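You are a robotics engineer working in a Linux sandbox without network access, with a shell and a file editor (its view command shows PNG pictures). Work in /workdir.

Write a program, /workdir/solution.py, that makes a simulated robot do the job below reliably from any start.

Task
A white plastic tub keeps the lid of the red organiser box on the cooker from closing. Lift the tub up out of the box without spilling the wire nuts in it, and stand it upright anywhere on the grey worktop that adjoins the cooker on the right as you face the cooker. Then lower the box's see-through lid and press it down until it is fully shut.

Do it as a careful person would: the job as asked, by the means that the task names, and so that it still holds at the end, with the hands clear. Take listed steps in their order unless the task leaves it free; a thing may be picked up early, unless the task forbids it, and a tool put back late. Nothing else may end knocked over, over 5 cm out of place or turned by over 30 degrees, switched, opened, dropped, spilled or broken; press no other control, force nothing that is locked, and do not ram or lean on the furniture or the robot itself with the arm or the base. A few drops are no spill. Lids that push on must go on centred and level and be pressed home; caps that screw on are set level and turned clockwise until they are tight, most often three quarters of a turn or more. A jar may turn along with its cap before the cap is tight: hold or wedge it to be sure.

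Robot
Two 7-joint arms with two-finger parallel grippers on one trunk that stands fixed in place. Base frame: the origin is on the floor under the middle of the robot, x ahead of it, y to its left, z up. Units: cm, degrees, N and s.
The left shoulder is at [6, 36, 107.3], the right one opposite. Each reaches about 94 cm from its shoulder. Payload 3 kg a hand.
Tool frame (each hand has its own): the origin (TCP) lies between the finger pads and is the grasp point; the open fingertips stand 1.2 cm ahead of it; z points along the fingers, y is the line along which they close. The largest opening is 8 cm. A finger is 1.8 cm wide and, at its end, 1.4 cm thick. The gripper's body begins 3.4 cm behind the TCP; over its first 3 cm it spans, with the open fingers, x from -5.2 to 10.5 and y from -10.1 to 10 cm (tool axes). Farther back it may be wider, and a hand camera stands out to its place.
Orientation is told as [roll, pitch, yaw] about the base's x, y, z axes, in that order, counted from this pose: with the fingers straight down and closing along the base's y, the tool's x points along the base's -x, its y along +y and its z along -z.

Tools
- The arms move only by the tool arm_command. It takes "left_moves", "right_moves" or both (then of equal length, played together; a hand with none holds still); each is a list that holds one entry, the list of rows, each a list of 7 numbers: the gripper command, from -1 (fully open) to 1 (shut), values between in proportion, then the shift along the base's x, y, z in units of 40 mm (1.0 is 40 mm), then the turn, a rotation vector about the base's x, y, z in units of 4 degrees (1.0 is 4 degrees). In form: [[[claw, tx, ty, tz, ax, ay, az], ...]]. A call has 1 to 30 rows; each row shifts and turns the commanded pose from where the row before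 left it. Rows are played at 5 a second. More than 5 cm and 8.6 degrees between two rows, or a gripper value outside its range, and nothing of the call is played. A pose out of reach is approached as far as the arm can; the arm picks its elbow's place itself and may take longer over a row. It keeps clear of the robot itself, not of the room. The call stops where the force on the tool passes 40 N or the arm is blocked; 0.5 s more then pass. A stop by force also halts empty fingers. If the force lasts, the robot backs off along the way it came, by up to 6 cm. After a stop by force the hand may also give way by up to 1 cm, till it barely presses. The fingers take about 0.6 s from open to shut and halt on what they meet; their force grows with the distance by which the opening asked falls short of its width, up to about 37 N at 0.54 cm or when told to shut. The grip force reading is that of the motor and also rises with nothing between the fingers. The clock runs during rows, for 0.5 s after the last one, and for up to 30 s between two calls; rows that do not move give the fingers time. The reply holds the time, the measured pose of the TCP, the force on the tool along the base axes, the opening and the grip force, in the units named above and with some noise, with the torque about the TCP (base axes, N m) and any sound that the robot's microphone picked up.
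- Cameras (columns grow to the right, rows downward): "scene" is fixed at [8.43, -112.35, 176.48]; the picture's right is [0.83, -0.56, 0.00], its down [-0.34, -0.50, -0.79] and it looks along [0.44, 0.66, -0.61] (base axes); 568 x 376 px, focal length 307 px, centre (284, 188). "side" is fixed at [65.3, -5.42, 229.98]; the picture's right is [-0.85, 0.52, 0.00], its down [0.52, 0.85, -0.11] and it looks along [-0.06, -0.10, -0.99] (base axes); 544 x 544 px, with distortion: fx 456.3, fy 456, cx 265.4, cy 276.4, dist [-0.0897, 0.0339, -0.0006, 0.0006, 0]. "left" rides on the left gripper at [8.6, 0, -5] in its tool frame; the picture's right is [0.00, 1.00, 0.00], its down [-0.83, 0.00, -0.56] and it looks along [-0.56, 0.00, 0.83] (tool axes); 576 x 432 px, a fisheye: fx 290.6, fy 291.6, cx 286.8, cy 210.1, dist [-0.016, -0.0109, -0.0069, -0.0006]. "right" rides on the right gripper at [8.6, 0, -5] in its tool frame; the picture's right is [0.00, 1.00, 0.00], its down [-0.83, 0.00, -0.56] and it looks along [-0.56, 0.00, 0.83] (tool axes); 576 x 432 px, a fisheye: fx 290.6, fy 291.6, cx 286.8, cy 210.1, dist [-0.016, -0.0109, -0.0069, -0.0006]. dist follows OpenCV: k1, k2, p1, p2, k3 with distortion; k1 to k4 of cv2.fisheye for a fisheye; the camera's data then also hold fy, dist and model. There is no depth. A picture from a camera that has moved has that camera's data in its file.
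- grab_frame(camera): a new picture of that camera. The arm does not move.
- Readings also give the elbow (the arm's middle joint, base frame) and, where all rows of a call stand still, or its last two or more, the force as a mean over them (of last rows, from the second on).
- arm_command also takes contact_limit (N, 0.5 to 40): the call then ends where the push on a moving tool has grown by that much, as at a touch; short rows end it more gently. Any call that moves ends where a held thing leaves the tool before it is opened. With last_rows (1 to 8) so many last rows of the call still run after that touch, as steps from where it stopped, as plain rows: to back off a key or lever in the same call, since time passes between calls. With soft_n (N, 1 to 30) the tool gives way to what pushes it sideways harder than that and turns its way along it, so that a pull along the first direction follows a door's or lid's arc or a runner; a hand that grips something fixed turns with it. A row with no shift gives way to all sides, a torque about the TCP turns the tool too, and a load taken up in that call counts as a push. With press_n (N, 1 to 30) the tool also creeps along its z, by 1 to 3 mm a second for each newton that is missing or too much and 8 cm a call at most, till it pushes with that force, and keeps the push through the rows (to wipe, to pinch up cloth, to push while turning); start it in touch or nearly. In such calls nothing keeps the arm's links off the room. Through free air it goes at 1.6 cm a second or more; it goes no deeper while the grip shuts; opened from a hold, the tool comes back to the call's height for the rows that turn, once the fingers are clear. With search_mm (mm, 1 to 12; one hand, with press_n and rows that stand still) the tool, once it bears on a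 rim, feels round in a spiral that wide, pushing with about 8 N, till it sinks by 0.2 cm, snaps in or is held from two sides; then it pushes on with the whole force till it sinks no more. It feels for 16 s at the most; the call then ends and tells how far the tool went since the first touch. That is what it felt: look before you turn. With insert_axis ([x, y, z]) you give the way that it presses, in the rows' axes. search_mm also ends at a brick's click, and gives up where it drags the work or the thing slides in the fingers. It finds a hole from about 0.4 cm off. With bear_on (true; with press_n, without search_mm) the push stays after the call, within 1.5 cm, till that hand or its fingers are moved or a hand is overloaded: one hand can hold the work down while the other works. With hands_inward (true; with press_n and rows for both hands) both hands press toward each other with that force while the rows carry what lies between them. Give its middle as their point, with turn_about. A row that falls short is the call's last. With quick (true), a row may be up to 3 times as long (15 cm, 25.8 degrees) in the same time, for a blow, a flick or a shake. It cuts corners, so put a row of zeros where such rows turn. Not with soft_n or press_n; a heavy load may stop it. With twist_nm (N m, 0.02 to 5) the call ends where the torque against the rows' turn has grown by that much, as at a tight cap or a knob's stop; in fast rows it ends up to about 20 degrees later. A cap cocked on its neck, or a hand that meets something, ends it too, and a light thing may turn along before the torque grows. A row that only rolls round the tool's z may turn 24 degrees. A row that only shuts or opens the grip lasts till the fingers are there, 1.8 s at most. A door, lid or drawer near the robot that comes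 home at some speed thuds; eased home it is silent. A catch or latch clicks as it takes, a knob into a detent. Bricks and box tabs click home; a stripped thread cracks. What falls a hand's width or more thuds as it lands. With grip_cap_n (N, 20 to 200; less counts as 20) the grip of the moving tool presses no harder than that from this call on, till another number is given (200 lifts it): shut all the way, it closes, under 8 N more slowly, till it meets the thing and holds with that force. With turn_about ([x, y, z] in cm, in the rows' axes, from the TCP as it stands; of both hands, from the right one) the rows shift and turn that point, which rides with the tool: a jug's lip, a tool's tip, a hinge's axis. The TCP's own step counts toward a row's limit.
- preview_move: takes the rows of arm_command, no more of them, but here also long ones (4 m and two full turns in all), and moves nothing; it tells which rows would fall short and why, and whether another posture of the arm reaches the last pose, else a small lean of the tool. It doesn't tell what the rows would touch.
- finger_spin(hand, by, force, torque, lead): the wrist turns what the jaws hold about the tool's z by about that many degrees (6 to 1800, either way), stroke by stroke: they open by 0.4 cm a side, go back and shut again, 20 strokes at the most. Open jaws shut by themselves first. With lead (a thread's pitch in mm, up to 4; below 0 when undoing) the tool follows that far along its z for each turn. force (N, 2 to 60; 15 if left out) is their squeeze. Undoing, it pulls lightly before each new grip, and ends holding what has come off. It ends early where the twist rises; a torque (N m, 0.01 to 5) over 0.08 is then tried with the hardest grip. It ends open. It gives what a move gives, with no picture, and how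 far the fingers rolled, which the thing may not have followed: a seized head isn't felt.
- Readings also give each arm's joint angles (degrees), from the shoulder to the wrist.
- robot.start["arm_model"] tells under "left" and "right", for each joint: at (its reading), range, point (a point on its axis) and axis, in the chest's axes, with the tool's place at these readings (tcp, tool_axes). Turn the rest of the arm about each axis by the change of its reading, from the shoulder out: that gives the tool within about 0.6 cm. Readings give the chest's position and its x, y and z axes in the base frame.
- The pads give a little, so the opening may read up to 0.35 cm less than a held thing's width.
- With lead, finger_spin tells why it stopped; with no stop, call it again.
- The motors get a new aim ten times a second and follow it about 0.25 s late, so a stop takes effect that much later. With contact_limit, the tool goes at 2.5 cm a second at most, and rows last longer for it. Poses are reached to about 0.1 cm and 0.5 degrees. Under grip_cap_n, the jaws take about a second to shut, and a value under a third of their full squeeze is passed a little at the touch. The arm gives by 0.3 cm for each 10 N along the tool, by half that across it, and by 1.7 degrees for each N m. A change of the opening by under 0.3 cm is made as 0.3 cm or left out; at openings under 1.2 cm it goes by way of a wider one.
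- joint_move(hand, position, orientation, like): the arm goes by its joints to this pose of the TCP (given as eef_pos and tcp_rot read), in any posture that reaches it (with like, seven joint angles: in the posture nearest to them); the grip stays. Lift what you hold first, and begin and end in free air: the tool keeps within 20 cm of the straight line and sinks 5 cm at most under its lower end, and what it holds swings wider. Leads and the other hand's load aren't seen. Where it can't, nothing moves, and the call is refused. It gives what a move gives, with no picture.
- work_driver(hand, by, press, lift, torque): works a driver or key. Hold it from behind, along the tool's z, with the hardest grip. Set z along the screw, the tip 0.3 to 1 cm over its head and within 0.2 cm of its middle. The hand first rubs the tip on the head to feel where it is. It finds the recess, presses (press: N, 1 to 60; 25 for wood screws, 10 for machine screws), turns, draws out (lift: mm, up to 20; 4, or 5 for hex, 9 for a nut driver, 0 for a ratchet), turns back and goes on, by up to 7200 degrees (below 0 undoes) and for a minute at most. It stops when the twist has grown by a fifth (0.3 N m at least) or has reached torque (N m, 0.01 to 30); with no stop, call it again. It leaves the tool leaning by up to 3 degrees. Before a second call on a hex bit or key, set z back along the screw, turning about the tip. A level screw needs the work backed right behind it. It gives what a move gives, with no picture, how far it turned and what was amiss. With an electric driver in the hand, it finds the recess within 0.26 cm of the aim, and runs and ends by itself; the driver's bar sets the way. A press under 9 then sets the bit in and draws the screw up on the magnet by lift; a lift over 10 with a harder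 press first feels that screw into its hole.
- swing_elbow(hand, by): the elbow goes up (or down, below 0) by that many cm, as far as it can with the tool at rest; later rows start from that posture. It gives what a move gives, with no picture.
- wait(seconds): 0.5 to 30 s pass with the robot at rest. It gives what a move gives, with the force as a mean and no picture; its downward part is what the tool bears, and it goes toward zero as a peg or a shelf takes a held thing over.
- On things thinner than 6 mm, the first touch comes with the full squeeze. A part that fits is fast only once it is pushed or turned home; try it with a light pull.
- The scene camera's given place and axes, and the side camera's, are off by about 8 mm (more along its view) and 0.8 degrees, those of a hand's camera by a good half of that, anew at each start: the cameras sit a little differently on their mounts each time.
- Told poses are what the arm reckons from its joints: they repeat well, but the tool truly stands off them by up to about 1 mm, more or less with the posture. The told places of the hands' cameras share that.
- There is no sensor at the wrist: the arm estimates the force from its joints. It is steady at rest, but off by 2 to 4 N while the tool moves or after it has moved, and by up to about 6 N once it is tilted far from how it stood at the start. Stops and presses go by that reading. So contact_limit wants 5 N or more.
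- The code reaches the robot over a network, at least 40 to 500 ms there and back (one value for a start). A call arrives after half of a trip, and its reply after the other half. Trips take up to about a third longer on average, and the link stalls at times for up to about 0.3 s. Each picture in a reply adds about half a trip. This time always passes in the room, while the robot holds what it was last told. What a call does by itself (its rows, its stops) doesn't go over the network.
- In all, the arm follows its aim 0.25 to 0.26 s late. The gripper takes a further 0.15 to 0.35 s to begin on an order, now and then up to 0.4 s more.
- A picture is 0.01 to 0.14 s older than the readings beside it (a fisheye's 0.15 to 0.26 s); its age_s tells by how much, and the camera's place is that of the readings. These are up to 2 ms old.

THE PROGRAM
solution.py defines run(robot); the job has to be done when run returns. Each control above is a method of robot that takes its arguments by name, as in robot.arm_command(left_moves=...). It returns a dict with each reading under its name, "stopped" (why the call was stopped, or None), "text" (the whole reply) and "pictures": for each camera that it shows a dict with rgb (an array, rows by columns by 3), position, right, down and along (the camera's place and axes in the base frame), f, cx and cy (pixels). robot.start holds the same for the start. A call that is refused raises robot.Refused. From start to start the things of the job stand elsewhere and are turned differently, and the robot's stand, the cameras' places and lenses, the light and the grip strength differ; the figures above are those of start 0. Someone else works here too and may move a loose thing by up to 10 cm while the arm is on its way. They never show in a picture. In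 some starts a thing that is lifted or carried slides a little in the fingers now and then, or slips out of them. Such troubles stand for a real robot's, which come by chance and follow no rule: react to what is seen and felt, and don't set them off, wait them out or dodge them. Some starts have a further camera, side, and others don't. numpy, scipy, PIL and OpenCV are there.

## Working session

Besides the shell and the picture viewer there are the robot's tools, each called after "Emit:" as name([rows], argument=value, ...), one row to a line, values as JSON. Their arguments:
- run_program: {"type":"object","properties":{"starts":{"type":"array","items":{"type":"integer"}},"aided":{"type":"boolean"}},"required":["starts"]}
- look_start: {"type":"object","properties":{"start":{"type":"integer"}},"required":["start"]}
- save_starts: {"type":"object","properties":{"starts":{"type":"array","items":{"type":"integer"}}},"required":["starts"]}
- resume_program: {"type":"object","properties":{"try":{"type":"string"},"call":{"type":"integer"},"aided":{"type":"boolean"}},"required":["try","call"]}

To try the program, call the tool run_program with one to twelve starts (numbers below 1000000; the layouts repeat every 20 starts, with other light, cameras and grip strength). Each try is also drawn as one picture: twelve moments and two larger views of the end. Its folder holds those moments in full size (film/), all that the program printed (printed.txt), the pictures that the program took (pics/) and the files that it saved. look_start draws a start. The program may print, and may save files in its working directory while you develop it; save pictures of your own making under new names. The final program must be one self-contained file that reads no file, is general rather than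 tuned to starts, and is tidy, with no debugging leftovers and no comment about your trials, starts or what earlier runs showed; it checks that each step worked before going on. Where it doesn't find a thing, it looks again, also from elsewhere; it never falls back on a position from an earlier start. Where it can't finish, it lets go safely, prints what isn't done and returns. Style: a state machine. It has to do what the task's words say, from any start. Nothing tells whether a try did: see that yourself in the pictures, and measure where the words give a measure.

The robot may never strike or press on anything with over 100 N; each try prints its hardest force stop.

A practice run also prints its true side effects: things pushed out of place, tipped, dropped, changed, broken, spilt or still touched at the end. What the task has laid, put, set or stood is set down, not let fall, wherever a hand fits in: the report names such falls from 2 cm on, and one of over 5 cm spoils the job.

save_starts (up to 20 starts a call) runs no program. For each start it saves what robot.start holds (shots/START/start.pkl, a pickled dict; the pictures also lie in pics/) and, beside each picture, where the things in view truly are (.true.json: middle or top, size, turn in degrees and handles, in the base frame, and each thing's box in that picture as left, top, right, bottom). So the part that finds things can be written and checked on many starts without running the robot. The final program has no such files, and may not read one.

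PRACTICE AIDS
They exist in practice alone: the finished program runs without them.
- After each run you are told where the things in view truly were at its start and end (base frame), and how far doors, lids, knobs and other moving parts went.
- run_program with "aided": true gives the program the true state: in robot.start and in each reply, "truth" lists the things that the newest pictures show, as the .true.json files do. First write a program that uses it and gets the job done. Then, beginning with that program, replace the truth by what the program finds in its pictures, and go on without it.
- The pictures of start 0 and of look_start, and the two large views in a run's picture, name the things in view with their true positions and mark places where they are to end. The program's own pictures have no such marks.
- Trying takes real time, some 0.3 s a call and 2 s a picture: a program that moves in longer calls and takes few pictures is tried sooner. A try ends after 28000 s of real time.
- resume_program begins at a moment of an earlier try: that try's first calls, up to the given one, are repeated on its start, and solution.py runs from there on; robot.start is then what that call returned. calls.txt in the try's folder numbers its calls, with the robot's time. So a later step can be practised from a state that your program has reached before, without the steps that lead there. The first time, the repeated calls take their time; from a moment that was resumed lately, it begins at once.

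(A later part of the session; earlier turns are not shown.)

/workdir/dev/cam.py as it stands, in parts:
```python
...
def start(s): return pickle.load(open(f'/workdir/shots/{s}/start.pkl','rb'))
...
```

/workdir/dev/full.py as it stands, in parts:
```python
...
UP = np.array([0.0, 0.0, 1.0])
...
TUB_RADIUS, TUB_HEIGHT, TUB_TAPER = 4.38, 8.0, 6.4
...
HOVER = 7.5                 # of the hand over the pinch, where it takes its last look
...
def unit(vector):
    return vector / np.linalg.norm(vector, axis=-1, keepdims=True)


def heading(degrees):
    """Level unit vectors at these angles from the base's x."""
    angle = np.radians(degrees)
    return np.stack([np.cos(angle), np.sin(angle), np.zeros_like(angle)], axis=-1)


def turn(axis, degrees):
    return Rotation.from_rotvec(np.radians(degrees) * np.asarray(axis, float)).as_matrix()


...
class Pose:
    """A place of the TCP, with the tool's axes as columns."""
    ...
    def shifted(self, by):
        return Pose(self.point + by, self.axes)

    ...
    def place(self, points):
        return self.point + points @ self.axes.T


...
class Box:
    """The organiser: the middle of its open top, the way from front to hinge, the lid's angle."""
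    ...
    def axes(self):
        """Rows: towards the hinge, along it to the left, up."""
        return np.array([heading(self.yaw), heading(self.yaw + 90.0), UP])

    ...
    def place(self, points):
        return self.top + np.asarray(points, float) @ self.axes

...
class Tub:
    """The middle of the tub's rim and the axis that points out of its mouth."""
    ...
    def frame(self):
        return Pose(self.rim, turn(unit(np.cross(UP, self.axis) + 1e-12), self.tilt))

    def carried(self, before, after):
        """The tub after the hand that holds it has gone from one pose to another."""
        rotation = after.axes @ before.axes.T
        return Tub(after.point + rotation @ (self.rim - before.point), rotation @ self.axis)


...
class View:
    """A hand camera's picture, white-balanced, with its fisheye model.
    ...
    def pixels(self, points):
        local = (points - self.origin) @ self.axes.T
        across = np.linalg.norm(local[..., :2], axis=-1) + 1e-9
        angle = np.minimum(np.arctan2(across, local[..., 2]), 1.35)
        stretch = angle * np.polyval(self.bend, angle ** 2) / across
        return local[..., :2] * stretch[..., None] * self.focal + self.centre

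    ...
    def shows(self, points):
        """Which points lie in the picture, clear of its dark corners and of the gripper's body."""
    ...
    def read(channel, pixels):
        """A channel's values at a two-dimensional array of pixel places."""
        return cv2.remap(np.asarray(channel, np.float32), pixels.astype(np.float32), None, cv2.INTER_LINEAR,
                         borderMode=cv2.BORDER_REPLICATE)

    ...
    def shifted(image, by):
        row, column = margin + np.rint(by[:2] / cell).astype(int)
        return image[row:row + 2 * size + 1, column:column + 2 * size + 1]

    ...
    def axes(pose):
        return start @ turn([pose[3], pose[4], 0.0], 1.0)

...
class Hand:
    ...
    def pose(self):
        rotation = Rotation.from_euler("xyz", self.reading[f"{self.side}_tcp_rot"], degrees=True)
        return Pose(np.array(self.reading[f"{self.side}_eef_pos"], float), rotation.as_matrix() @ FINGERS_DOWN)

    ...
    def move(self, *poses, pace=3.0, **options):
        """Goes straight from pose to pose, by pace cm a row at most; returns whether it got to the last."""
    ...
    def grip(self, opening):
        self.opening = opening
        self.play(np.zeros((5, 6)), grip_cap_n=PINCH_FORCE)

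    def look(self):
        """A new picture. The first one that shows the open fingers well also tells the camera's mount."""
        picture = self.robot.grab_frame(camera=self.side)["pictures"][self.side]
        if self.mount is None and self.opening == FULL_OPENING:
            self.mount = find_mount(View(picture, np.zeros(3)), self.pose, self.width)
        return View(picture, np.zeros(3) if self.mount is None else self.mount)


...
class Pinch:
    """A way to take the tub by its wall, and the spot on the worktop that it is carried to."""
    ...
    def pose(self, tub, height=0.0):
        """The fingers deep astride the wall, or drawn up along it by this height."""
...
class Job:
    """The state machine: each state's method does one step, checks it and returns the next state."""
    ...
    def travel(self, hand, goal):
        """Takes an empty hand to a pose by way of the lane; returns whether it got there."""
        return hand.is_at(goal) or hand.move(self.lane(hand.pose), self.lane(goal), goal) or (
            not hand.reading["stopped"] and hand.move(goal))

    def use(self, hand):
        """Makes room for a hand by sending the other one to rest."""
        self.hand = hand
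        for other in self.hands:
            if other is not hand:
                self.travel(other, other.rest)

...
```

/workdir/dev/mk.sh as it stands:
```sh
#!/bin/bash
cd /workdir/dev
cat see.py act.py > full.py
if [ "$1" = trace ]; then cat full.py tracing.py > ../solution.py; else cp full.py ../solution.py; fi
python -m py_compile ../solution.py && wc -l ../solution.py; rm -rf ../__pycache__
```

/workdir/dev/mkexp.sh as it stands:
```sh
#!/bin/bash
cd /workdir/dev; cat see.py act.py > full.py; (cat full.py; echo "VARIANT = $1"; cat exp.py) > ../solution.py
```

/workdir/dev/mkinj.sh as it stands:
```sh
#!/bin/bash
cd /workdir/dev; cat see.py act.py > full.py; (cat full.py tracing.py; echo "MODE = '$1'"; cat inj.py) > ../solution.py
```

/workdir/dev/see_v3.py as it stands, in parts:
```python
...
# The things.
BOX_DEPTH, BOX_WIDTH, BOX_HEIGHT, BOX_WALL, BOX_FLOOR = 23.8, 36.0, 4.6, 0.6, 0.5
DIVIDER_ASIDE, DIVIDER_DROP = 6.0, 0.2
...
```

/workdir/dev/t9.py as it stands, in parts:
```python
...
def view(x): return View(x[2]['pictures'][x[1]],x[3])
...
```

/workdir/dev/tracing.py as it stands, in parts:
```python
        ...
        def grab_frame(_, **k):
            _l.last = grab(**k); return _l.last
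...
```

Emit:
run_program(starts=[300,315,102], aided=true)

```text
start 300: the program ran to its end; ended at 30 s after 11 calls; force stops 0; side effects: wire nut tipped; wire nut tipped; wire nut tipped; wire nut tipped; wire nut was pushed out of place; wire nut was pushed out of place; picture: runs/035_start300/film.png
truly, at the start (base frame, cm): empty mixing cup middle [63.0, 20.0, 97.2], turned 0.0 degrees; right worktop top [88.0, -55.0, 92.2], turned 0.0 degrees; screw organiser lid middle [77.2, 20.0, 110.0], turned to 72.0 degrees (shut 0.0, open 100.0)
truly, at the end (base frame, cm): empty mixing cup middle [63.0, 20.0, 97.2], turned -4.0 degrees; right worktop top [88.0, -55.0, 92.2], turned 0.0 degrees; screw organiser lid middle [77.2, 20.0, 110.0], turned to 72.0 degrees (shut 0.0, open 100.0)
truly, parts that move: screw organiser lid turns from 0 (shut) to 100 (open) degrees: 72 at the start, 72 to 72 on the way, 72 at the end; range front right knob turns from 180 (shut) to 0 (open) degrees: 180 at the start, 180 to 180 on the way, 180 at the end

start 315: the program ran to its end; ended at 59 s after 23 calls; force stops 0; side effects: wire nut tipped; wire nut tipped; wire nut tipped; wire nut was pushed out of place; wire nut was pushed out of place; wire nut was pushed out of place; picture: runs/035_start315/film.png
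truly, at the start (base frame, cm): empty mixing cup middle [63.0, 20.0, 97.2], turned 0.0 degrees; right worktop top [88.0, -55.0, 92.2], turned 0.0 degrees; screw organiser lid middle [77.2, 20.0, 110.0], turned to 72.0 degrees (shut 0.0, open 100.0)
truly, at the end (base frame, cm): empty mixing cup middle [62.3, 19.4, 97.2], turned -22.0 degrees; right worktop top [88.0, -55.0, 92.2], turned 0.0 degrees; screw organiser lid middle [77.2, 20.0, 110.0], turned to 71.9 degrees (shut 0.0, open 100.0)
truly, parts that move: screw organiser lid turns from 0 (shut) to 100 (open) degrees: 72 at the start, 71.9 to 72 on the way, 71.9 at the end; range front right knob turns from 180 (shut) to 0 (open) degrees: 180 at the start, 180 to 180 on the way, 180 at the end

start 102: the program ran to its end; ended at 35 s after 12 calls; force stops 0; side effects: wire nut tipped; wire nut tipped; wire nut tipped; wire nut tipped; wire nut was pushed out of place; wire nut was pushed out of place; picture: runs/035_start102/film.png
truly, at the start (base frame, cm): empty mixing cup middle [63.0, 15.0, 97.2], turned 0.0 degrees; right worktop top [88.0, -60.0, 92.2], turned 0.0 degrees; screw organiser lid middle [77.2, 15.0, 110.0], turned to 72.0 degrees (shut 0.0, open 100.0)
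truly, at the end (base frame, cm): empty mixing cup middle [63.1, 14.7, 97.2], turned -3.0 degrees; right worktop top [88.0, -60.0, 92.2], turned 0.0 degrees; screw organiser lid middle [77.2, 15.0, 110.0], turned to 72.0 degrees (shut 0.0, open 100.0)
truly, parts that move: screw organiser lid turns from 0 (shut) to 100 (open) degrees: 72 at the start, 72 to 72 on the way, 72 at the end; range front right knob turns from 180 (shut) to 0 (open) degrees: 180 at the start, 180 to 180 on the way, 180 at the end
```

```bash
cd /workdir/runs; for d in 035_*; do echo $d; cat $d/exp.txt; done
```

```text
035_start102
0 shut w0.46 z-0.85 t1 -1.3,-1.1 1.1,-1.2 -1.2,1.3 1.2,1.2 | back w0.46 z-0.89 t1 0.9,1.4 2.1,-0.3X -0.5,2.6X 2.1,1.8X
035_start300
0 shut w0.42 z-0.79 t1 -1.1,1.3 1.2,1.3 -1.2,-1.1 1.2,-1.1 | back w0.38 z-0.97 t2 -0.1,0.5X 2.2,0.0X 0.3,-2.1X 1.8,-1.3X
035_start315
0 shut w0.38 z-0.75 t1 -1.2,1.2 1.2,1.1 -1.3,-1.2 1.2,-1.3 | back w0.32 z-0.81 t4 -0.8,1.4 -1.1,-1.0 1.6,1.1 1.3,-1.3
1 shut w0.28 z-0.78 t1 -0.9,1.4 -1.3,-1.1 1.5,1.0 1.2,-1.4 | back w0.28 z-0.83 t1 -0.9,1.3 -1.3,-1.1 1.5,1.0 1.2,-1.5
2 shut w0.28 z-0.78 t1 -0.9,1.3 -1.3,-1.1 1.5,0.9 1.2,-1.5 | back w0.24 z-0.89 t1 0.0,-0.3 1.1,-1.4X 2.2,-0.1X -0.1,-2.2X
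```

```bash
cd /workdir/dev; ./mkexp.sh "(3.0, 3.1)"
```

```text
(no output)
```

Emit:
run_program(starts=[300,315,102,301,306,109], aided=true)

```text
start 300: the program ran to its end; ended at 58 s after 23 calls; force stops 0; side effects: wire nut tipped; wire nut tipped; wire nut tipped; wire nut was pushed out of place; wire nut was pushed out of place; wire nut was pushed out of place; picture: runs/036_start300/film.png
truly, at the start (base frame, cm): empty mixing cup middle [63.0, 20.0, 97.2], turned 0.0 degrees; right worktop top [88.0, -55.0, 92.2], turned 0.0 degrees; screw organiser lid middle [77.2, 20.0, 110.0], turned to 72.0 degrees (shut 0.0, open 100.0)
truly, at the end (base frame, cm): empty mixing cup middle [62.9, 20.0, 97.2], turned -3.0 degrees; right worktop top [88.0, -55.0, 92.2], turned 0.0 degrees; screw organiser lid middle [77.2, 20.0, 110.0], turned to 71.9 degrees (shut 0.0, open 100.0)
truly, parts that move: screw organiser lid turns from 0 (shut) to 100 (open) degrees: 72 at the start, 71.9 to 72 on the way, 71.9 at the end; range front right knob turns from 180 (shut) to 0 (open) degrees: 180 at the start, 180 to 180 on the way, 180 at the end

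start 315: the program ran to its end; ended at 58 s after 23 calls; force stops 0; side effects: wire nut tipped; wire nut tipped; wire nut tipped; wire nut was pushed out of place; wire nut was pushed out of place; wire nut was pushed out of place; picture: runs/036_start315/film.png
truly, at the start (base frame, cm): empty mixing cup middle [63.0, 20.0, 97.2], turned 0.0 degrees; right worktop top [88.0, -55.0, 92.2], turned 0.0 degrees; screw organiser lid middle [77.2, 20.0, 110.0], turned to 72.0 degrees (shut 0.0, open 100.0)
truly, at the end (base frame, cm): empty mixing cup middle [62.9, 20.0, 97.2], turned -8.0 degrees; right worktop top [88.0, -55.0, 92.2], turned 0.0 degrees; screw organiser lid middle [77.2, 20.0, 110.0], turned to 71.9 degrees (shut 0.0, open 100.0)
truly, parts that move: screw organiser lid turns from 0 (shut) to 100 (open) degrees: 72 at the start, 71.9 to 72 on the way, 71.9 at the end; range front right knob turns from 180 (shut) to 0 (open) degrees: 180 at the start, 180 to 180 on the way, 180 at the end

start 102: the program ran to its end; ended at 34 s after 12 calls; force stops 0; side effects: wire nut tipped; wire nut tipped; wire nut was pushed out of place; wire nut was pushed out of place; picture: runs/036_start102/film.png
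truly, at the start (base frame, cm): empty mixing cup middle [63.0, 15.0, 97.2], turned 0.0 degrees; right worktop top [88.0, -60.0, 92.2], turned 0.0 degrees; screw organiser lid middle [77.2, 15.0, 110.0], turned to 72.0 degrees (shut 0.0, open 100.0)
truly, at the end (base frame, cm): empty mixing cup middle [63.2, 14.9, 97.2], turned -2.0 degrees; right worktop top [88.0, -60.0, 92.2], turned 0.0 degrees; screw organiser lid middle [77.2, 15.0, 110.0], turned to 72.0 degrees (shut 0.0, open 100.0)
truly, parts that move: screw organiser lid turns from 0 (shut) to 100 (open) degrees: 72 at the start, 72 to 72 on the way, 72 at the end; range front right knob turns from 180 (shut) to 0 (open) degrees: 180 at the start, 180 to 180 on the way, 180 at the end

start 301: the program ran to its end; ended at 30 s after 11 calls; force stops 0; side effects: wire nut tipped; wire nut tipped; wire nut tipped; wire nut was pushed out of place; wire nut was pushed out of place; wire nut was pushed out of place; picture: runs/036_start301/film.png
truly, at the start (base frame, cm): empty mixing cup middle [63.0, 30.0, 97.2], turned 0.0 degrees; right worktop top [88.0, -45.0, 92.2], turned 0.0 degrees; screw organiser lid middle [77.2, 30.0, 110.0], turned to 72.0 degrees (shut 0.0, open 100.0)
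truly, at the end (base frame, cm): empty mixing cup middle [63.0, 30.0, 97.2], turned -2.0 degrees; right worktop top [88.0, -45.0, 92.2], turned 0.0 degrees; screw organiser lid middle [77.2, 30.0, 110.0], turned to 72.0 degrees (shut 0.0, open 100.0)
truly, parts that move: screw organiser lid turns from 0 (shut) to 100 (open) degrees: 72 at the start, 72 to 72 on the way, 72 at the end; range front right knob turns from 180 (shut) to 0 (open) degrees: 180 at the start, 180 to 180 on the way, 180 at the end

start 306: the program ran to its end; ended at 30 s after 11 calls; force stops 0; side effects: wire nut tipped; wire nut tipped; wire nut tipped; wire nut was pushed out of place; wire nut was pushed out of place; wire nut was pushed out of place; picture: runs/036_start306/film.png
truly, at the start (base frame, cm): empty mixing cup middle [64.3, 25.0, 97.2], turned 0.0 degrees; right worktop top [93.0, -50.0, 92.2], turned 0.0 degrees; screw organiser lid middle [78.5, 25.0, 110.0], turned to 71.9 degrees (shut 0.0, open 100.0)
truly, at the end (base frame, cm): empty mixing cup middle [64.2, 25.1, 97.2], turned 0.0 degrees; right worktop top [93.0, -50.0, 92.2], turned 0.0 degrees; screw organiser lid middle [78.5, 25.0, 110.0], turned to 71.9 degrees (shut 0.0, open 100.0)
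truly, parts that move: screw organiser lid turns from 0 (shut) to 100 (open) degrees: 71.9 at the start, 71.9 to 71.9 on the way, 71.9 at the end; range front right knob turns from 180 (shut) to 0 (open) degrees: 180 at the start, 180 to 180 on the way, 180 at the end

start 109: the program ran to its end; ended at 77 s after 29 calls; force stops 0; side effects: wire nut tipped; wire nut tipped; wire nut tipped; wire nut was pushed out of place; wire nut was pushed out of place; wire nut was pushed out of place; picture: runs/036_start109/film.png
truly, at the start (base frame, cm): empty mixing cup middle [68.0, 30.0, 97.2], turned 0.0 degrees; right worktop top [93.0, -45.0, 92.2], turned 0.0 degrees; screw organiser lid middle [82.2, 30.0, 110.0], turned to 72.0 degrees (shut 0.0, open 100.0)
truly, at the end (base frame, cm): empty mixing cup middle [68.0, 29.9, 97.2], turned -3.0 degrees; right worktop top [93.0, -45.0, 92.2], turned 0.0 degrees; screw organiser lid middle [82.2, 30.0, 110.0], turned to 71.9 degrees (shut 0.0, open 100.0)
truly, parts that move: screw organiser lid turns from 0 (shut) to 100 (open) degrees: 72 at the start, 71.9 to 72 on the way, 71.9 at the end; range front right knob turns from 180 (shut) to 0 (open) degrees: 180 at the start, 180 to 180 on the way, 180 at the end
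```

```bash
cd /workdir/dev; cat > ev.py <<'EOF'
import sys,glob,re
for p in sys.argv[1:]:
  for d in sorted(glob.glob(f'/workdir/runs/{p}_start*')):
    o=[]
    for l in open(d+'/exp.txt'):
        w=[float(x) for x in re.findall(r' w([\d.]+)',l)]; z=[float(x) for x in re.findall(r' z(-?[\d.]+)',l)]; t=re.findall(r' t(\d+)',l)
        a,b=[[tuple(map(float,m)) for m in re.findall(r'(-?\d\.\d),(-?\d\.\d)',h)] for h in l.split('|')]
        mv=max(min(((x-u)**2+(y-v)**2)**.5 for u,v in a) for x,y in b)
        o.append(f"[{w[0]:.2f}>{w[1]:.2f} s{z[0]-z[1]:.2f} t{t[1]} m{mv:.1f}{'X'*l.count('X')}]")
    print(d[-12:],*o)
EOF
python ev.py 036; ./mkexp.sh "(0.0, 3.1)"
```

```text
036_start102 [0.46>0.46 s0.26 t1 m1.1XX]
036_start109 [0.46>0.44 s0.09 t2 m0.1] [0.44>0.44 s0.06 t3 m0.2] [0.44>0.42 s0.00 t3 m0.1] [0.42>0.42 s0.19 t1 m1.3XXX]
036_start300 [0.44>0.43 s-0.04 t1 m0.1] [0.42>0.42 s-0.02 t1 m0.0] [0.42>0.42 s0.06 t1 m1.2XXX]
036_start301 [0.42>0.42 s0.22 t1 m1.3XXX]
036_start306 [0.44>0.44 s0.11 t1 m1.2XXX]
036_start315 [0.42>0.42 s-0.06 t0 m0.0] [0.42>0.35 s0.04 t7 m0.4] [0.32>0.28 s0.07 t2 m1.3XXX]
```

Emit:
run_program(starts=[300,315,102,301,306,109], aided=true)

```text
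start 300: the program ran to its end; ended at 30 s after 11 calls; force stops 0; side effects: wire nut tipped; wire nut tipped; wire nut tipped; wire nut was pushed out of place; wire nut was pushed out of place; wire nut was pushed out of place; picture: runs/037_start300/film.png
truly, at the start (base frame, cm): empty mixing cup middle [63.0, 20.0, 97.2], turned 0.0 degrees; right worktop top [88.0, -55.0, 92.2], turned 0.0 degrees; screw organiser lid middle [77.2, 20.0, 110.0], turned to 72.0 degrees (shut 0.0, open 100.0)
truly, at the end (base frame, cm): empty mixing cup middle [63.1, 20.2, 97.2], turned -4.0 degrees; right worktop top [88.0, -55.0, 92.2], turned 0.0 degrees; screw organiser lid middle [77.2, 20.0, 110.0], turned to 72.0 degrees (shut 0.0, open 100.0)
truly, parts that move: screw organiser lid turns from 0 (shut) to 100 (open) degrees: 72 at the start, 72 to 72 on the way, 72 at the end; range front right knob turns from 180 (shut) to 0 (open) degrees: 180 at the start, 180 to 180 on the way, 180 at the end

start 315: the program ran to its end; ended at 71 s after 29 calls; force stops 0; side effects: wire nut tipped; wire nut tipped; wire nut tipped; wire nut was pushed out of place; wire nut was pushed out of place; wire nut was pushed out of place; picture: runs/037_start315/film.png
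truly, at the start (base frame, cm): empty mixing cup middle [63.0, 20.0, 97.2], turned 0.0 degrees; right worktop top [88.0, -55.0, 92.2], turned 0.0 degrees; screw organiser lid middle [77.2, 20.0, 110.0], turned to 72.0 degrees (shut 0.0, open 100.0)
truly, at the end (base frame, cm): empty mixing cup middle [63.1, 20.0, 97.2], turned -3.0 degrees; right worktop top [88.0, -55.0, 92.2], turned 0.0 degrees; screw organiser lid middle [77.2, 20.0, 110.0], turned to 71.9 degrees (shut 0.0, open 100.0)
truly, parts that move: screw organiser lid turns from 0 (shut) to 100 (open) degrees: 72 at the start, 71.9 to 72 on the way, 71.9 at the end; range front right knob turns from 180 (shut) to 0 (open) degrees: 180 at the start, 180 to 180 on the way, 180 at the end

start 102: the program ran to its end; ended at 35 s after 12 calls; force stops 0; side effects: wire nut tipped; wire nut tipped; wire nut was pushed out of place; wire nut was pushed out of place; picture: runs/037_start102/film.png
truly, at the start (base frame, cm): empty mixing cup middle [63.0, 15.0, 97.2], turned 0.0 degrees; right worktop top [88.0, -60.0, 92.2], turned 0.0 degrees; screw organiser lid middle [77.2, 15.0, 110.0], turned to 72.0 degrees (shut 0.0, open 100.0)
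truly, at the end (base frame, cm): empty mixing cup middle [63.2, 14.8, 97.2], turned -3.0 degrees; right worktop top [88.0, -60.0, 92.2], turned 0.0 degrees; screw organiser lid middle [77.2, 15.0, 110.0], turned to 72.0 degrees (shut 0.0, open 100.0)
truly, parts that move: screw organiser lid turns from 0 (shut) to 100 (open) degrees: 72 at the start, 72 to 72 on the way, 72 at the end; range front right knob turns from 180 (shut) to 0 (open) degrees: 180 at the start, 180 to 180 on the way, 180 at the end

start 301: the program ran to its end; ended at 30 s after 11 calls; force stops 0; side effects: wire nut tipped; wire nut tipped; wire nut tipped; wire nut was pushed out of place; wire nut was pushed out of place; wire nut was pushed out of place; picture: runs/037_start301/film.png
truly, at the start (base frame, cm): empty mixing cup middle [63.0, 30.0, 97.2], turned 0.0 degrees; right worktop top [88.0, -45.0, 92.2], turned 0.0 degrees; screw organiser lid middle [77.2, 30.0, 110.0], turned to 72.0 degrees (shut 0.0, open 100.0)
truly, at the end (base frame, cm): empty mixing cup middle [63.2, 30.0, 97.2], turned -4.0 degrees; right worktop top [88.0, -45.0, 92.2], turned 0.0 degrees; screw organiser lid middle [77.2, 30.0, 110.0], turned to 72.0 degrees (shut 0.0, open 100.0)
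truly, parts that move: screw organiser lid turns from 0 (shut) to 100 (open) degrees: 72 at the start, 72 to 72 on the way, 72 at the end; range front right knob turns from 180 (shut) to 0 (open) degrees: 180 at the start, 180 to 180 on the way, 180 at the end

start 306: the program ran to its end; ended at 43 s after 17 calls; force stops 0; side effects: wire nut tipped; wire nut tipped; wire nut tipped; wire nut tipped; wire nut was pushed out of place; wire nut was pushed out of place; picture: runs/037_start306/film.png
truly, at the start (base frame, cm): empty mixing cup middle [64.3, 25.0, 97.2], turned 0.0 degrees; right worktop top [93.0, -50.0, 92.2], turned 0.0 degrees; screw organiser lid middle [78.5, 25.0, 110.0], turned to 71.9 degrees (shut 0.0, open 100.0)
truly, at the end (base frame, cm): empty mixing cup middle [64.2, 25.0, 97.2], turned -2.0 degrees; right worktop top [93.0, -50.0, 92.2], turned 0.0 degrees; screw organiser lid middle [78.5, 25.0, 110.0], turned to 71.9 degrees (shut 0.0, open 100.0)
truly, parts that move: screw organiser lid turns from 0 (shut) to 100 (open) degrees: 71.9 at the start, 71.9 to 71.9 on the way, 71.9 at the end; range front right knob turns from 180 (shut) to 0 (open) degrees: 180 at the start, 180 to 180 on the way, 180 at the end

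start 109: the program ran to its end; ended at 92 s after 35 calls; force stops 0; side effects: wire nut tipped; wire nut tipped; wire nut tipped; wire nut tipped; wire nut was pushed out of place; wire nut was pushed out of place; picture: runs/037_start109/film.png
truly, at the start (base frame, cm): empty mixing cup middle [68.0, 30.0, 97.2], turned 0.0 degrees; right worktop top [93.0, -45.0, 92.2], turned 0.0 degrees; screw organiser lid middle [82.2, 30.0, 110.0], turned to 72.0 degrees (shut 0.0, open 100.0)
truly, at the end (base frame, cm): empty mixing cup middle [68.0, 30.0, 97.2], turned 3.0 degrees; right worktop top [93.0, -45.0, 92.2], turned 0.0 degrees; screw organiser lid middle [82.2, 30.0, 110.0], turned to 71.9 degrees (shut 0.0, open 100.0)
truly, parts that move: screw organiser lid turns from 0 (shut) to 100 (open) degrees: 72 at the start, 71.9 to 72 on the way, 71.9 at the end; range front right knob turns from 180 (shut) to 0 (open) degrees: 180 at the start, 180 to 180 on the way, 180 at the end
```

```bash
cd /workdir/dev; python ev.py 037; ./mk.sh
```

```text
037_start102 [0.46>0.46 s0.08 t1 m1.0XX]
037_start109 [0.46>0.46 s0.02 t1 m0.1] [0.46>0.46 s0.07 t1 m0.1] [0.46>0.46 s0.07 t1 m0.1] [0.46>0.46 s0.02 t1 m0.0] [0.46>0.46 s0.18 t0 m0.9XXXX]
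037_start300 [0.42>0.36 s0.10 t3 m1.1XXX]
037_start301 [0.42>0.38 s0.22 t4 m1.4XXX]
037_start306 [0.44>0.42 s-0.07 t3 m0.2] [0.42>0.42 s0.08 t1 m1.3XXXX]
037_start315 [0.42>0.42 s0.00 t1 m0.1] [0.42>0.42 s0.04 t1 m0.1] [0.42>0.42 s0.04 t1 m0.1] [0.42>0.38 s0.16 t3 m2.1XXX]
886 ../solution.py
```

```bash
cd /workdir/dev; cp act.py act_slant.py; cp see.py see_slant.py; cp act_v3.py act.py; cp see_v3.py see.py
sed -i 's/^BOX_DEPTH, BOX_WIDTH, BOX_HEIGHT, BOX_WALL, BOX_FLOOR = 23.8, 36.0, 4.6, 0.6, 0.5/BOX_DEPTH, BOX_WIDTH, BOX_HEIGHT, BOX_WALL = 23.8, 36.0, 4.6, 0.6/' see.py; grep -c BOX_FLOOR see.py act.py
./mkinj.sh B
```

```text
see.py:0
act.py:0
```

Emit:
run_program(starts=[0,1], aided=true)

```text
start 0: the program ran to its end; ended at 73 s after 33 calls; force stops 0; side effects: wire nut tipped; wire nut tipped; wire nut tipped; wire nut tipped; tint cup tipped; wire nut was pushed out of place; picture: runs/038_start0/film.png
truly, at the start (base frame, cm): empty mixing cup middle [63.0, 20.0, 97.2], turned 0.0 degrees; right worktop top [88.0, -55.0, 92.2], turned 0.0 degrees; screw organiser lid middle [77.2, 20.0, 110.0], turned to 72.0 degrees (shut 0.0, open 100.0)
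truly, at the end (base frame, cm): empty mixing cup middle [68.3, -20.8, 96.3], turned 30.0 degrees; right worktop top [88.0, -55.0, 92.2], turned 0.0 degrees; screw organiser lid middle [77.1, 19.6, 110.0], turned to 71.9 degrees (shut 0.0, open 100.0)
truly, parts that move: screw organiser lid turns from 0 (shut) to 100 (open) degrees: 72 at the start, 71.9 to 72 on the way, 71.9 at the end; range front right knob turns from 180 (shut) to 0 (open) degrees: 180 at the start, 180 to 180 on the way, 180 at the end; range oven dial turns from 0 (shut) to 260 (open) degrees: 0 at the start, 0 to 0 on the way, 0 at the end; near base cabinet drawer slides from 0 (shut) to 360 (open) mm: 0 at the start, 0 to 0 on the way, 0 at the end
Stopped at FIND_TUB. Not done: the tub is not on the worktop, and the lid is not pressed shut.

start 1: the program ran to its end; ended at 77 s after 30 calls; force stops 2, the hardest at 46 N; side effects: wire nut tipped; wire nut tipped; wire nut was pushed out of place; wire nut was pushed out of place; wire nut was pushed out of place; screw organiser was pushed out of place; picture: runs/038_start1/film.png
truly, at the start (base frame, cm): empty mixing cup middle [63.0, 30.0, 97.2], turned 0.0 degrees; right worktop top [88.0, -45.0, 92.2], turned 0.0 degrees; screw organiser lid middle [77.2, 30.0, 110.0], turned to 72.0 degrees (shut 0.0, open 100.0); wire nut middle [61.8, 28.8, 94.8], turned 0.0 degrees; wire nut middle [60.6, 39.6, 94.4], turned -89.0 degrees; wire nut middle [64.2, 31.2, 94.8], turned 0.0 degrees; wire nut middle [64.2, 28.8, 94.8], turned 0.0 degrees; wire nut middle [60.7, 44.1, 94.4], turned -90.0 degrees; wire nut middle [65.5, 39.5, 94.4], turned -85.0 degrees; wire nut middle [60.7, 20.5, 94.4], turned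 -95.0 degrees; wire nut middle [65.1, 44.2, 94.4], turned -89.0 degrees
truly, at the end (base frame, cm): empty mixing cup middle [72.3, -12.5, 97.9], turned 4.0 degrees; right worktop top [88.0, -45.0, 92.2], turned 0.0 degrees; screw organiser lid middle [77.4, 6.4, 109.9], turned to 71.5 degrees (shut 0.0, open 100.0)
truly, parts that move: screw organiser lid turns from 0 (shut) to 100 (open) degrees: 72 at the start, 71.5 to 72 on the way, 71.5 at the end; range front right knob turns from 180 (shut) to 0 (open) degrees: 180 at the start, 180 to 180 on the way, 180 at the end
Stopped at CARRY_TUB. Not done: the tub is not on the worktop, and the lid is not pressed shut.
```

```bash
cd /workdir/dev; ./mk.sh; for s in 0 1; do sed -n '/INJECTED/,$p' ../runs/038_start$s/trace.txt | grep -v '^   [0-9]' | sed -E 's/box \(.*\) tub/tub/; s/ n\[.*//' | cut -c1-130 | head -14; done
```

```text
879 ../solution.py
INJECTED drop; holds True
== carry_tub -> SET_TUB_DOWN t=48.6 right w=0.44 tub ([70.47, -22.17, 101.44], 0.5)
== set_tub_down -> FIND_TUB t=55.7 right w=1.85 tub ([70.47, -22.1, 101.22], 0.5)
   look 6 right  cup [67.7, -21.2, 96.3] 85 lid 71.9
   look 7 right  cup [68.3, -20.8, 96.3] 85 lid 71.9
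   look 8 right  cup [68.3, -20.8, 96.3] 85 lid 71.9
   look 9 right  cup [68.3, -20.8, 96.3] 85 lid 71.9
   look 10 right  cup [68.3, -20.8, 96.3] 85 lid 71.9
== find_tub -> STUCK t=69.5 right w=1.85 tub ([70.47, -22.1, 101.22], 0.5)
INJECTED drop; holds True
== carry_tub -> CARRY_TUB t=42.8 left w=0.57 tub ([70.19, -12.09, 103.34], 1.6)
== carry_tub -> CARRY_TUB t=45.7 left w=0.78 tub ([70.28, -12.21, 102.47], 1.6)
== carry_tub -> CARRY_TUB t=48.6 left w=0.69 tub ([70.34, -12.35, 102.87], 1.6)
== carry_tub -> CARRY_TUB t=51.5 left w=0.71 tub ([70.28, -12.14, 102.53], 1.2)
== carry_tub -> CARRY_TUB t=54.3 left w=0.74 tub ([70.29, -12.15, 102.5], 1.1)
== carry_tub -> CARRY_TUB t=57.2 left w=0.74 tub ([70.31, -12.2, 102.49], 0.9)
== carry_tub -> CARRY_TUB t=59.8 left w=0.67 tub ([70.35, -12.27, 102.8], 0.7)
== carry_tub -> CARRY_TUB t=62.7 left w=0.69 tub ([70.27, -12.12, 102.57], 0.8)
```

```bash
cd /workdir/dev; grep -n -A22 'def carry_tub' act_v1.py | cut -c1-150; grep -h 'held' ../runs/0{06,19,20,24,25}*/trace.txt | grep -v stopped | awk '{print $(NF-1),$NF}' | tr '\n' ';' | cut -c1-900; echo; sed -n '/== pinch_tub/,/INJECTED/p' ../runs/038_start0/trace.txt | sed -E 's/ n\[.*//; s/ lid.*//' | cut -c1-130; sed -n '/== pinch_tub/,/INJECTED/p' ../runs/038_start1/trace.txt | sed -E 's/ n\[.*//; s/ lid.*//' | cut -c1-130
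```

```text
336:    def carry_tub(self):
337-        """Carries the tub low and upright, and sees after each leg how it hangs in the fingers."""
338-        for rim in carry_route(self.box, self.tub, self.pinch.spot):
339-            before = self.hand.pose
340-            arrived = self.hand.move(carrying(self.tub, before, rim), pace=1.0, contact_limit=12)
341-            self.tub = self.tub.carried(before, self.hand.pose)
342-            if not self.hand.holds:
343-                self.let_go()
344-                return State.FIND_TUB
345-            if not arrived:
346-                return State.CARRY_TUB
347-        return State.SET_TUB_DOWN
348-
349-    def set_tub_down(self):
350-        if not self.touch_down() and self.hand.holds:
351-            return State.CARRY_TUB
352-        self.let_go()
353-        return State.FIND_TUB
354-
355-    def lower_lid(self):
356-        """Hooks shut fingers behind the lid's tab and follows its arc till the lid is nearly shut."""
357-        self.latched = False
358-        for lean in (0.35, 0.45, 0.55, 0.65):

== pinch_tub -> CARRY_TUB t=37.3 right w=0.41 box ([68.81, 19.83, 97.21], np.float64(0.4), 70.0) tub ([62.97, 20.04, 101.19], 0.8)
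   39.8 r 10  [59.72, 10.57, 105.32] [6.0, -0.0, -42.0] F [-0.5, 0.5, -0.7] w 0.44  cup [62.4, 13.5, 104.1] 1
   41.8 r 5  [59.73, 10.58, 105.33] [6.0, -0.0, -42.0] F [-0.5, 0.4, 0.0] w 1.22  cup [63.1, 13.1, 101.3] 6
   44.2 r 5  [59.71, 10.6, 105.36] [7.0, -0.0, -42.0] F [-0.9, 0.6, 2.1] w 0.41  cup [62.6, 14.0, 101.3] 4
INJECTED drop; holds True
== pinch_tub -> CARRY_TUB t=31.3 left w=0.39 box ([68.93, 30.34, 97.47], np.float64(-0.7), 70.0) tub ([62.83, 30.09, 101.21], 1.1)
   34.2 l 11  [59.41, 27.66, 105.54] [-6.0, 0.0, 42.0] F [0.6, 1.7, -1.8] w 0.39  cup [62.1, 24.6, 104.1] 1
   36.1 l 5  [59.39, 27.56, 105.55] [-6.0, 0.0, 42.0] F [0.1, 1.6, -1.4] w 1.2  cup [62.0, 24.6, 101.3] 1
   38.1 l 5  [59.39, 27.56, 105.53] [-6.0, 0.0, 42.0] F [0.2, 1.5, -1.4] w 0.35  cup [62.2, 24.3, 101.3] 0
INJECTED drop; holds True
```

```bash
cd /workdir/runs; ls 032_start300/pics 031_start307/pics | tail -12; python - <<'EOF'
import glob, cv2, numpy as np
fs=[sorted(glob.glob(f'/workdir/runs/{d}/pics/*right.png'))[-1] for d in ('032_start300','031_start307')]
print(fs); cv2.imwrite('/workdir/v/held.png',np.hstack([cv2.imread(f) for f in fs]))
EOF
```

```text
031_start307/pics:
022_right.json
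022_right.png

032_start300/pics:
022_right.json
022_right.png
['/workdir/runs/032_start300/pics/022_right.png', '/workdir/runs/031_start307/pics/022_right.png']
```

View /workdir/v/held.png

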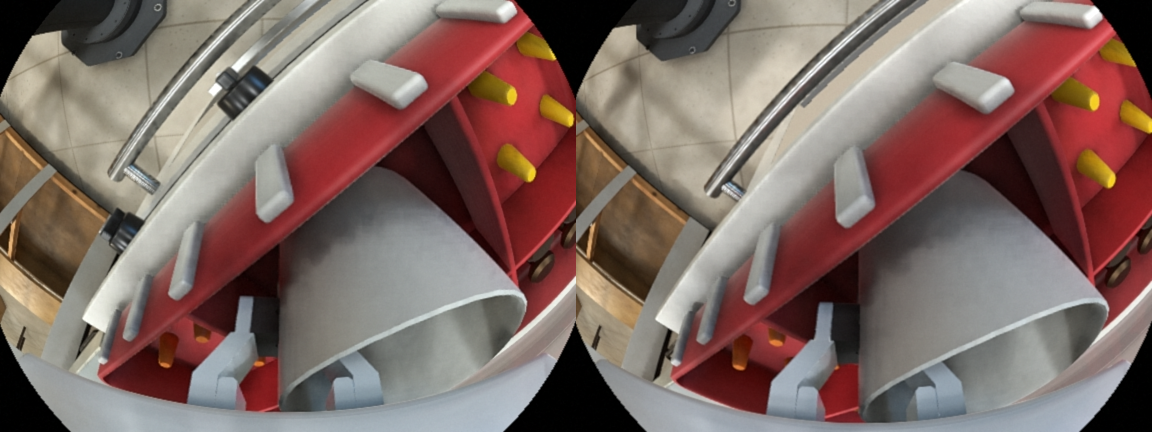

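```bash
cd /workdir/dev; cat > exp.py <<'EOF'


# ---- experiment: pictures of the held tub with known slides and twists
import pickle
def run(robot):
    job = Job(robot); log = []
    def cup(hand):
        c = [t for t in hand.reading['truth'] if 'cup' in t['name']][0]; return np.array(c['centre']), c['tilt']
    c = np.array([t for t in robot.start['truth'] if 'cup' in t['name']][0]['centre'])
    side = 'right' if c[1] < 22 else 'left'
    azimuth, flip = (227., -1) if side == 'right' else (133., 1)
    job.box = Box(c + [5.85, 0, 0.1], 0.0, 72.0); tub = Tub(c + 4 * UP, UP)
    hand = job.hands[side == 'right']; hand.look(); job.use(hand); hand.opening = 1.8
    pinch = Pinch(hand, azimuth, 0, flip, None)
    job.travel(hand, pinch.pose(tub, HOVER + 6)); robot.grab_frame(camera=side)
    hand.move(pinch.pose(tub, HOVER))
    cases = [(0, 0), (0.5, 6), (1.2, -9), (2.4, 0)] if side == 'right' else [(0, 0), (0.4, -5), (1.5, 12), (2.8, -3)]
    for slide, twist in cases:
        tub = Tub(cup(hand)[0] + 4 * UP, UP)
        nominal = pinch.pose(tub); grasp = pinch.pose(tub, slide)
        grasp = Pose(grasp.point, turn(grasp.axes[:, 1], twist) @ grasp.axes)
        hand.move(grasp, pace=0.6); hand.grip(0.0); grasp = hand.pose
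        up = nominal.shifted((7.5 + slide * 0) * UP)
        for goal in [up] + ([up.shifted([3, -42, 0]), up.shifted([3, -42, -3])] if slide != cases[-1][0] else []):
            hand.move(goal, pace=2.5)
            picture = robot.grab_frame(camera=side)['pictures'][side]
            think, true = tub.carried(nominal, hand.pose), tub.carried(grasp, hand.pose)
            log.append(dict(picture=picture, mount=hand.mount, point=hand.pose.point, axes=hand.pose.axes, think=(think.rim, think.axis), true=(true.rim, true.axis), cup=cup(hand), case=(slide, twist)))
        pickle.dump(log, open('held.pkl', 'wb'))
        if slide != cases[-1][0]: hand.move(up.shifted([3, -42, 0]), up, pace=2.5)
        hand.move(grasp.shifted(3 * UP), grasp, pace=0.6); hand.grip(1.8)
    hand.move(hand.pose.shifted([0, 0, 10]), hand.pose.shifted([-20, 0, 25]), hand.rest)
    robot.grab_frame(camera=side)
EOF
./mkexp.sh 0
```

```text
(no output)
```

Emit:
run_program(starts=[208,213,200,203], aided=true)

```text
start 208: the program ran to its end; ended at 104 s after 47 calls; force stops 0; side effects: none; picture: runs/039_start208/film.png
truly, at the start (base frame, cm): empty mixing cup middle [59.2, 20.0, 97.2], turned 0.0 degrees; right worktop top [88.0, -55.0, 92.2], turned 0.0 degrees; screw organiser lid middle [73.4, 20.0, 110.0], turned to 71.9 degrees (shut 0.0, open 100.0)
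truly, at the end (base frame, cm): empty mixing cup middle [58.8, 20.3, 97.2], turned 10.0 degrees; right worktop top [88.0, -55.0, 92.2], turned 0.0 degrees; screw organiser lid middle [73.4, 20.0, 110.0], turned to 71.9 degrees (shut 0.0, open 100.0)
truly, parts that move: screw organiser lid turns from 0 (shut) to 100 (open) degrees: 71.9 at the start, 71.9 to 71.9 on the way, 71.9 at the end; near base cabinet drawer slides from 0 (shut) to 360 (open) mm: 0 at the start, 0 to 0 on the way, 0 at the end; range oven dial turns from 0 (shut) to 260 (open) degrees: 0 at the start, 0 to 0 on the way, 0 at the end

start 213: the program ran to its end; ended at 92 s after 46 calls; force stops 0; side effects: none; picture: runs/039_start213/film.png
truly, at the start (base frame, cm): empty mixing cup middle [68.0, 25.0, 97.2], turned 0.0 degrees; right worktop top [93.0, -50.0, 92.2], turned 0.0 degrees; screw organiser lid middle [82.2, 25.0, 110.0], turned to 72.0 degrees (shut 0.0, open 100.0)
truly, at the end (base frame, cm): empty mixing cup middle [68.0, 24.7, 97.2], turned -5.0 degrees; right worktop top [93.0, -50.0, 92.2], turned 0.0 degrees; screw organiser lid middle [82.2, 25.0, 110.0], turned to 71.9 degrees (shut 0.0, open 100.0)
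truly, parts that move: screw organiser lid turns from 0 (shut) to 100 (open) degrees: 72 at the start, 71.9 to 72 on the way, 71.9 at the end; range front right knob turns from 180 (shut) to 0 (open) degrees: 180 at the start, 180 to 180 on the way, 180 at the end; range oven dial turns from 0 (shut) to 260 (open) degrees: 0 at the start, 0 to 0 on the way, 0 at the end; near base cabinet drawer slides from 0 (shut) to 360 (open) mm: 0 at the start, 0 to 0 on the way, 0 at the end; range back right knob turns from 180 (shut) to 0 (open) degrees: 180 at the start, 180 to 180 on the way, 180 at the end

start 200: the program ran to its end; ended at 108 s after 47 calls; force stops 0; side effects: none; picture: runs/039_start200/film.png
truly, at the start (base frame, cm): empty mixing cup middle [63.0, 20.0, 97.2], turned 0.0 degrees; right worktop top [88.0, -55.0, 92.2], turned 0.0 degrees; screw organiser lid middle [77.2, 20.0, 110.0], turned to 72.0 degrees (shut 0.0, open 100.0)
truly, at the end (base frame, cm): empty mixing cup middle [62.9, 20.0, 97.2], turned 0.0 degrees; right worktop top [88.0, -55.0, 92.2], turned 0.0 degrees; screw organiser lid middle [77.2, 20.0, 110.0], turned to 71.9 degrees (shut 0.0, open 100.0)
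truly, parts that move: screw organiser lid turns from 0 (shut) to 100 (open) degrees: 72 at the start, 71.9 to 72 on the way, 71.9 at the end; range front right knob turns from 180 (shut) to 0 (open) degrees: 180 at the start, 180 to 180 on the way, 180 at the end; near base cabinet drawer slides from 0 (shut) to 360 (open) mm: 0 at the start, 0 to 0 on the way, 0 at the end; range oven dial turns from 0 (shut) to 260 (open) degrees: 0 at the start, 0 to 0 on the way, 0 at the end

start 203: the program ran to its end; ended at 93 s after 46 calls; force stops 0; side effects: none; picture: runs/039_start203/film.png
truly, at the start (base frame, cm): empty mixing cup middle [65.4, 25.0, 97.2], turned 0.0 degrees; right worktop top [93.0, -50.0, 92.2], turned 0.0 degrees; screw organiser lid middle [79.6, 25.0, 110.0], turned to 71.9 degrees (shut 0.0, open 100.0); wire nut middle [63.0, 34.6, 94.4], turned -89.0 degrees; wire nut middle [63.1, 39.1, 94.4], turned -90.0 degrees
truly, at the end (base frame, cm): empty mixing cup middle [65.6, 24.5, 97.2], turned -6.0 degrees; right worktop top [93.0, -50.0, 92.2], turned 0.0 degrees; screw organiser lid middle [79.6, 25.0, 110.0], turned to 71.9 degrees (shut 0.0, open 100.0)
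truly, parts that move: screw organiser lid turns from 0 (shut) to 100 (open) degrees: 71.9 at the start, 71.9 to 71.9 on the way, 71.9 at the end; range front right knob turns from 180 (shut) to 0 (open) degrees: 180 at the start, 180 to 180 on the way, 180 at the end; range oven dial turns from 0 (shut) to 260 (open) degrees: 0 at the start, 0 to 0 on the way, 0 at the end; near base cabinet drawer slides from 0 (shut) to 360 (open) mm: 0 at the start, 0 to 0 on the way, 0 at the end
```

```bash
cd /workdir/dev; ./mk.sh; ls ../runs/039*/held.pkl
```

```text
879 ../solution.py
../runs/039_start200/held.pkl
../runs/039_start203/held.pkl
../runs/039_start208/held.pkl
../runs/039_start213/held.pkl
```

```bash
cd /workdir/dev; cat > t15.py <<'EOF'
from full import *
import pickle, glob, time, sys

def find_held_tub(view, tub, pose):
    """The tub as it hangs in the fingers at pose, where it may have slid, swung and swivelled; or None."""
    closing = pose.axes[:, 1]
    down = unit(closing * (closing @ tub.axis) - tub.axis)
    ring = tub.frame.place(TUB_RADIUS * heading(np.arange(0.0, 360.0, 5.0))) - pose.point
    lines = cv2.GaussianBlur(view.whiteness, (0, 0), S1) - cv2.GaussianBlur(view.whiteness, (0, 0), S2)
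    lines = np.clip(lines / SAT, -1, 1)

    def rotations(trials):
        return Rotation.from_rotvec(trials[..., 1:] @ np.array([closing, down]), degrees=True).as_matrix()

    best = np.array([1.5, 0.0, 0.0])
    for steps, counts in (((0.1, 2.0, 3.0), (22, 12, 3)), ((0.03, 0.5, 1.0), (4, 4, 3))):
        trials = best + steps * np.array(list(product(*(range(-count, count + 1) for count in counts))))
        points = pose.point + trials[:, :1, None] * down + ring @ rotations(trials).transpose(0, 2, 1)
        scores = np.mean(view.read(lines, view.pixels(points)) * view.shows(points), axis=1)
        best = trials[scores.argmax()]
    find_held_tub.info = best, scores.max(), view.shows(points[scores.argmax()]).mean()
    held = Pose(pose.point + best[0] * down, rotations(best) @ pose.axes)
    return tub.carried(pose, held)

S1, S2, SAT = map(float, sys.argv[1:4])
E = []
for d in sorted(glob.glob('/workdir/runs/039_*/held.pkl')):
    row = []
    for e in pickle.load(open(d, 'rb')):
        v = View(e['picture'], e['mount']); t = time.time()
        f = find_held_tub(v, Tub(*e['think']), Pose(e['point'], e['axes'])); t = time.time() - t
        true = Tub(*e['true']); mid = f.rim - 4 * f.axis
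        ang = np.degrees(np.arccos(min(1, f.axis @ true.axis)))
        b, s, sh = find_held_tub.info
        E.append((mid[2] - e['cup'][0][2], np.linalg.norm((mid - e['cup'][0])[:2]), ang, f.tilt - e['cup'][1], s))
        row.append(f"{e['case'][0]}/{e['case'][1]}:{b[0]:.1f},{b[1]:.0f},{b[2]:.0f} s{s:.2f}")
    if len(sys.argv) > 4: print(d[-12:-9], ' | '.join(row))
E = np.array(E); print('dz, dxy, angle, dtilt, score: mean', E.mean(0).round(2), 'sd', E.std(0).round(2), 'max', np.abs(E).max(0).round(2), 'min score', E[:, 4].min().round(2), 't', round(t, 2))
EOF
python t15.py 1.5 5 0.04 v; python t15.py 1.2 3 0.03; python t15.py 2 6 0.06;  python t15.py 1.5 4 0.06
```

```text
200 0/0:2.5,24,-11 s0.38 | 0/0:0.7,8,-5 s0.32 | 0/0:0.6,7,-4 s0.35 | 0.5/6:1.3,3,-4 s0.33 | 0.5/6:1.2,0,-3 s0.39 | 0.5/6:1.3,2,-3 s0.34 | 1.2/-9:3.6,26,-12 s0.40 | 1.2/-9:1.6,10,-1 s0.49 | 1.2/-9:2.2,19,-7 s0.39 | 2.4/0:2.5,-0,0 s0.52
203 0/0:0.7,6,3 s0.36 | 0/0:0.6,5,2 s0.41 | 0/0:0.6,6,3 s0.42 | 0.4/-5:0.9,9,3 s0.34 | 0.4/-5:0.9,10,3 s0.36 | 0.4/-5:0.7,4,0 s0.44 | 1.5/12:2.9,2,1 s0.35 | 1.5/12:2.8,2,1 s0.35 | 1.5/12:2.8,1,1 s0.36 | 2.8/-3:3.2,2,2 s0.63
208 0/0:3.6,24,-10 s0.35 | 0/0:0.3,4,-3 s0.35 | 0/0:0.3,4,-4 s0.37 | 0.5/6:0.1,-13,2 s0.31 | 0.5/6:1.4,6,-7 s0.36 | 0.5/6:1.4,5,-6 s0.35 | 1.2/-9:1.5,10,-4 s0.39 | 1.2/-9:1.0,14,-8 s0.40 | 1.2/-9:0.7,18,-10 s0.60 | 2.4/0:2.4,-1,-1 s0.56
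213 0/0:1.9,22,4 s0.35 | 0/0:0.1,1,0 s0.32 | 0/0:0.0,-0,-1 s0.32 | 0.4/-5:1.6,22,7 s0.49 | 0.4/-5:1.6,22,8 s0.48 | 0.4/-5:1.6,22,8 s0.45 | 1.5/12:1.5,-12,-4 s0.49 | 1.5/12:1.7,-10,-4 s0.44 | 1.5/12:1.7,-10,-4 s0.39 | 2.8/-3:2.8,4,2 s0.70
dz, dxy, angle, dtilt, score: mean [-0.72  0.49  7.5   3.44  0.41] sd [0.73 0.36 6.49 8.2  0.09] max [ 3.34  1.53 22.51 21.5   0.7 ] min score 0.31 t 0.15
dz, dxy, angle, dtilt, score: mean [-0.67  0.37  6.51  1.89  0.38] sd [0.68 0.27 6.03 7.8  0.08] max [ 3.42  0.97 22.41 21.1   0.71] min score 0.25 t 0.13
dz, dxy, angle, dtilt, score: mean [-0.88  0.55  8.8   4.34  0.42] sd [0.81 0.37 6.92 8.47 0.09] max [ 3.33  1.45 22.57 21.91  0.66] min score 0.32 t 0.14
dz, dxy, angle, dtilt, score: mean [-0.67  0.42  7.11  2.33  0.38] sd [0.58 0.3  6.33 8.26 0.08] max [ 2.36  1.44 22.41 21.1   0.65] min score 0.29 t 0.13
```

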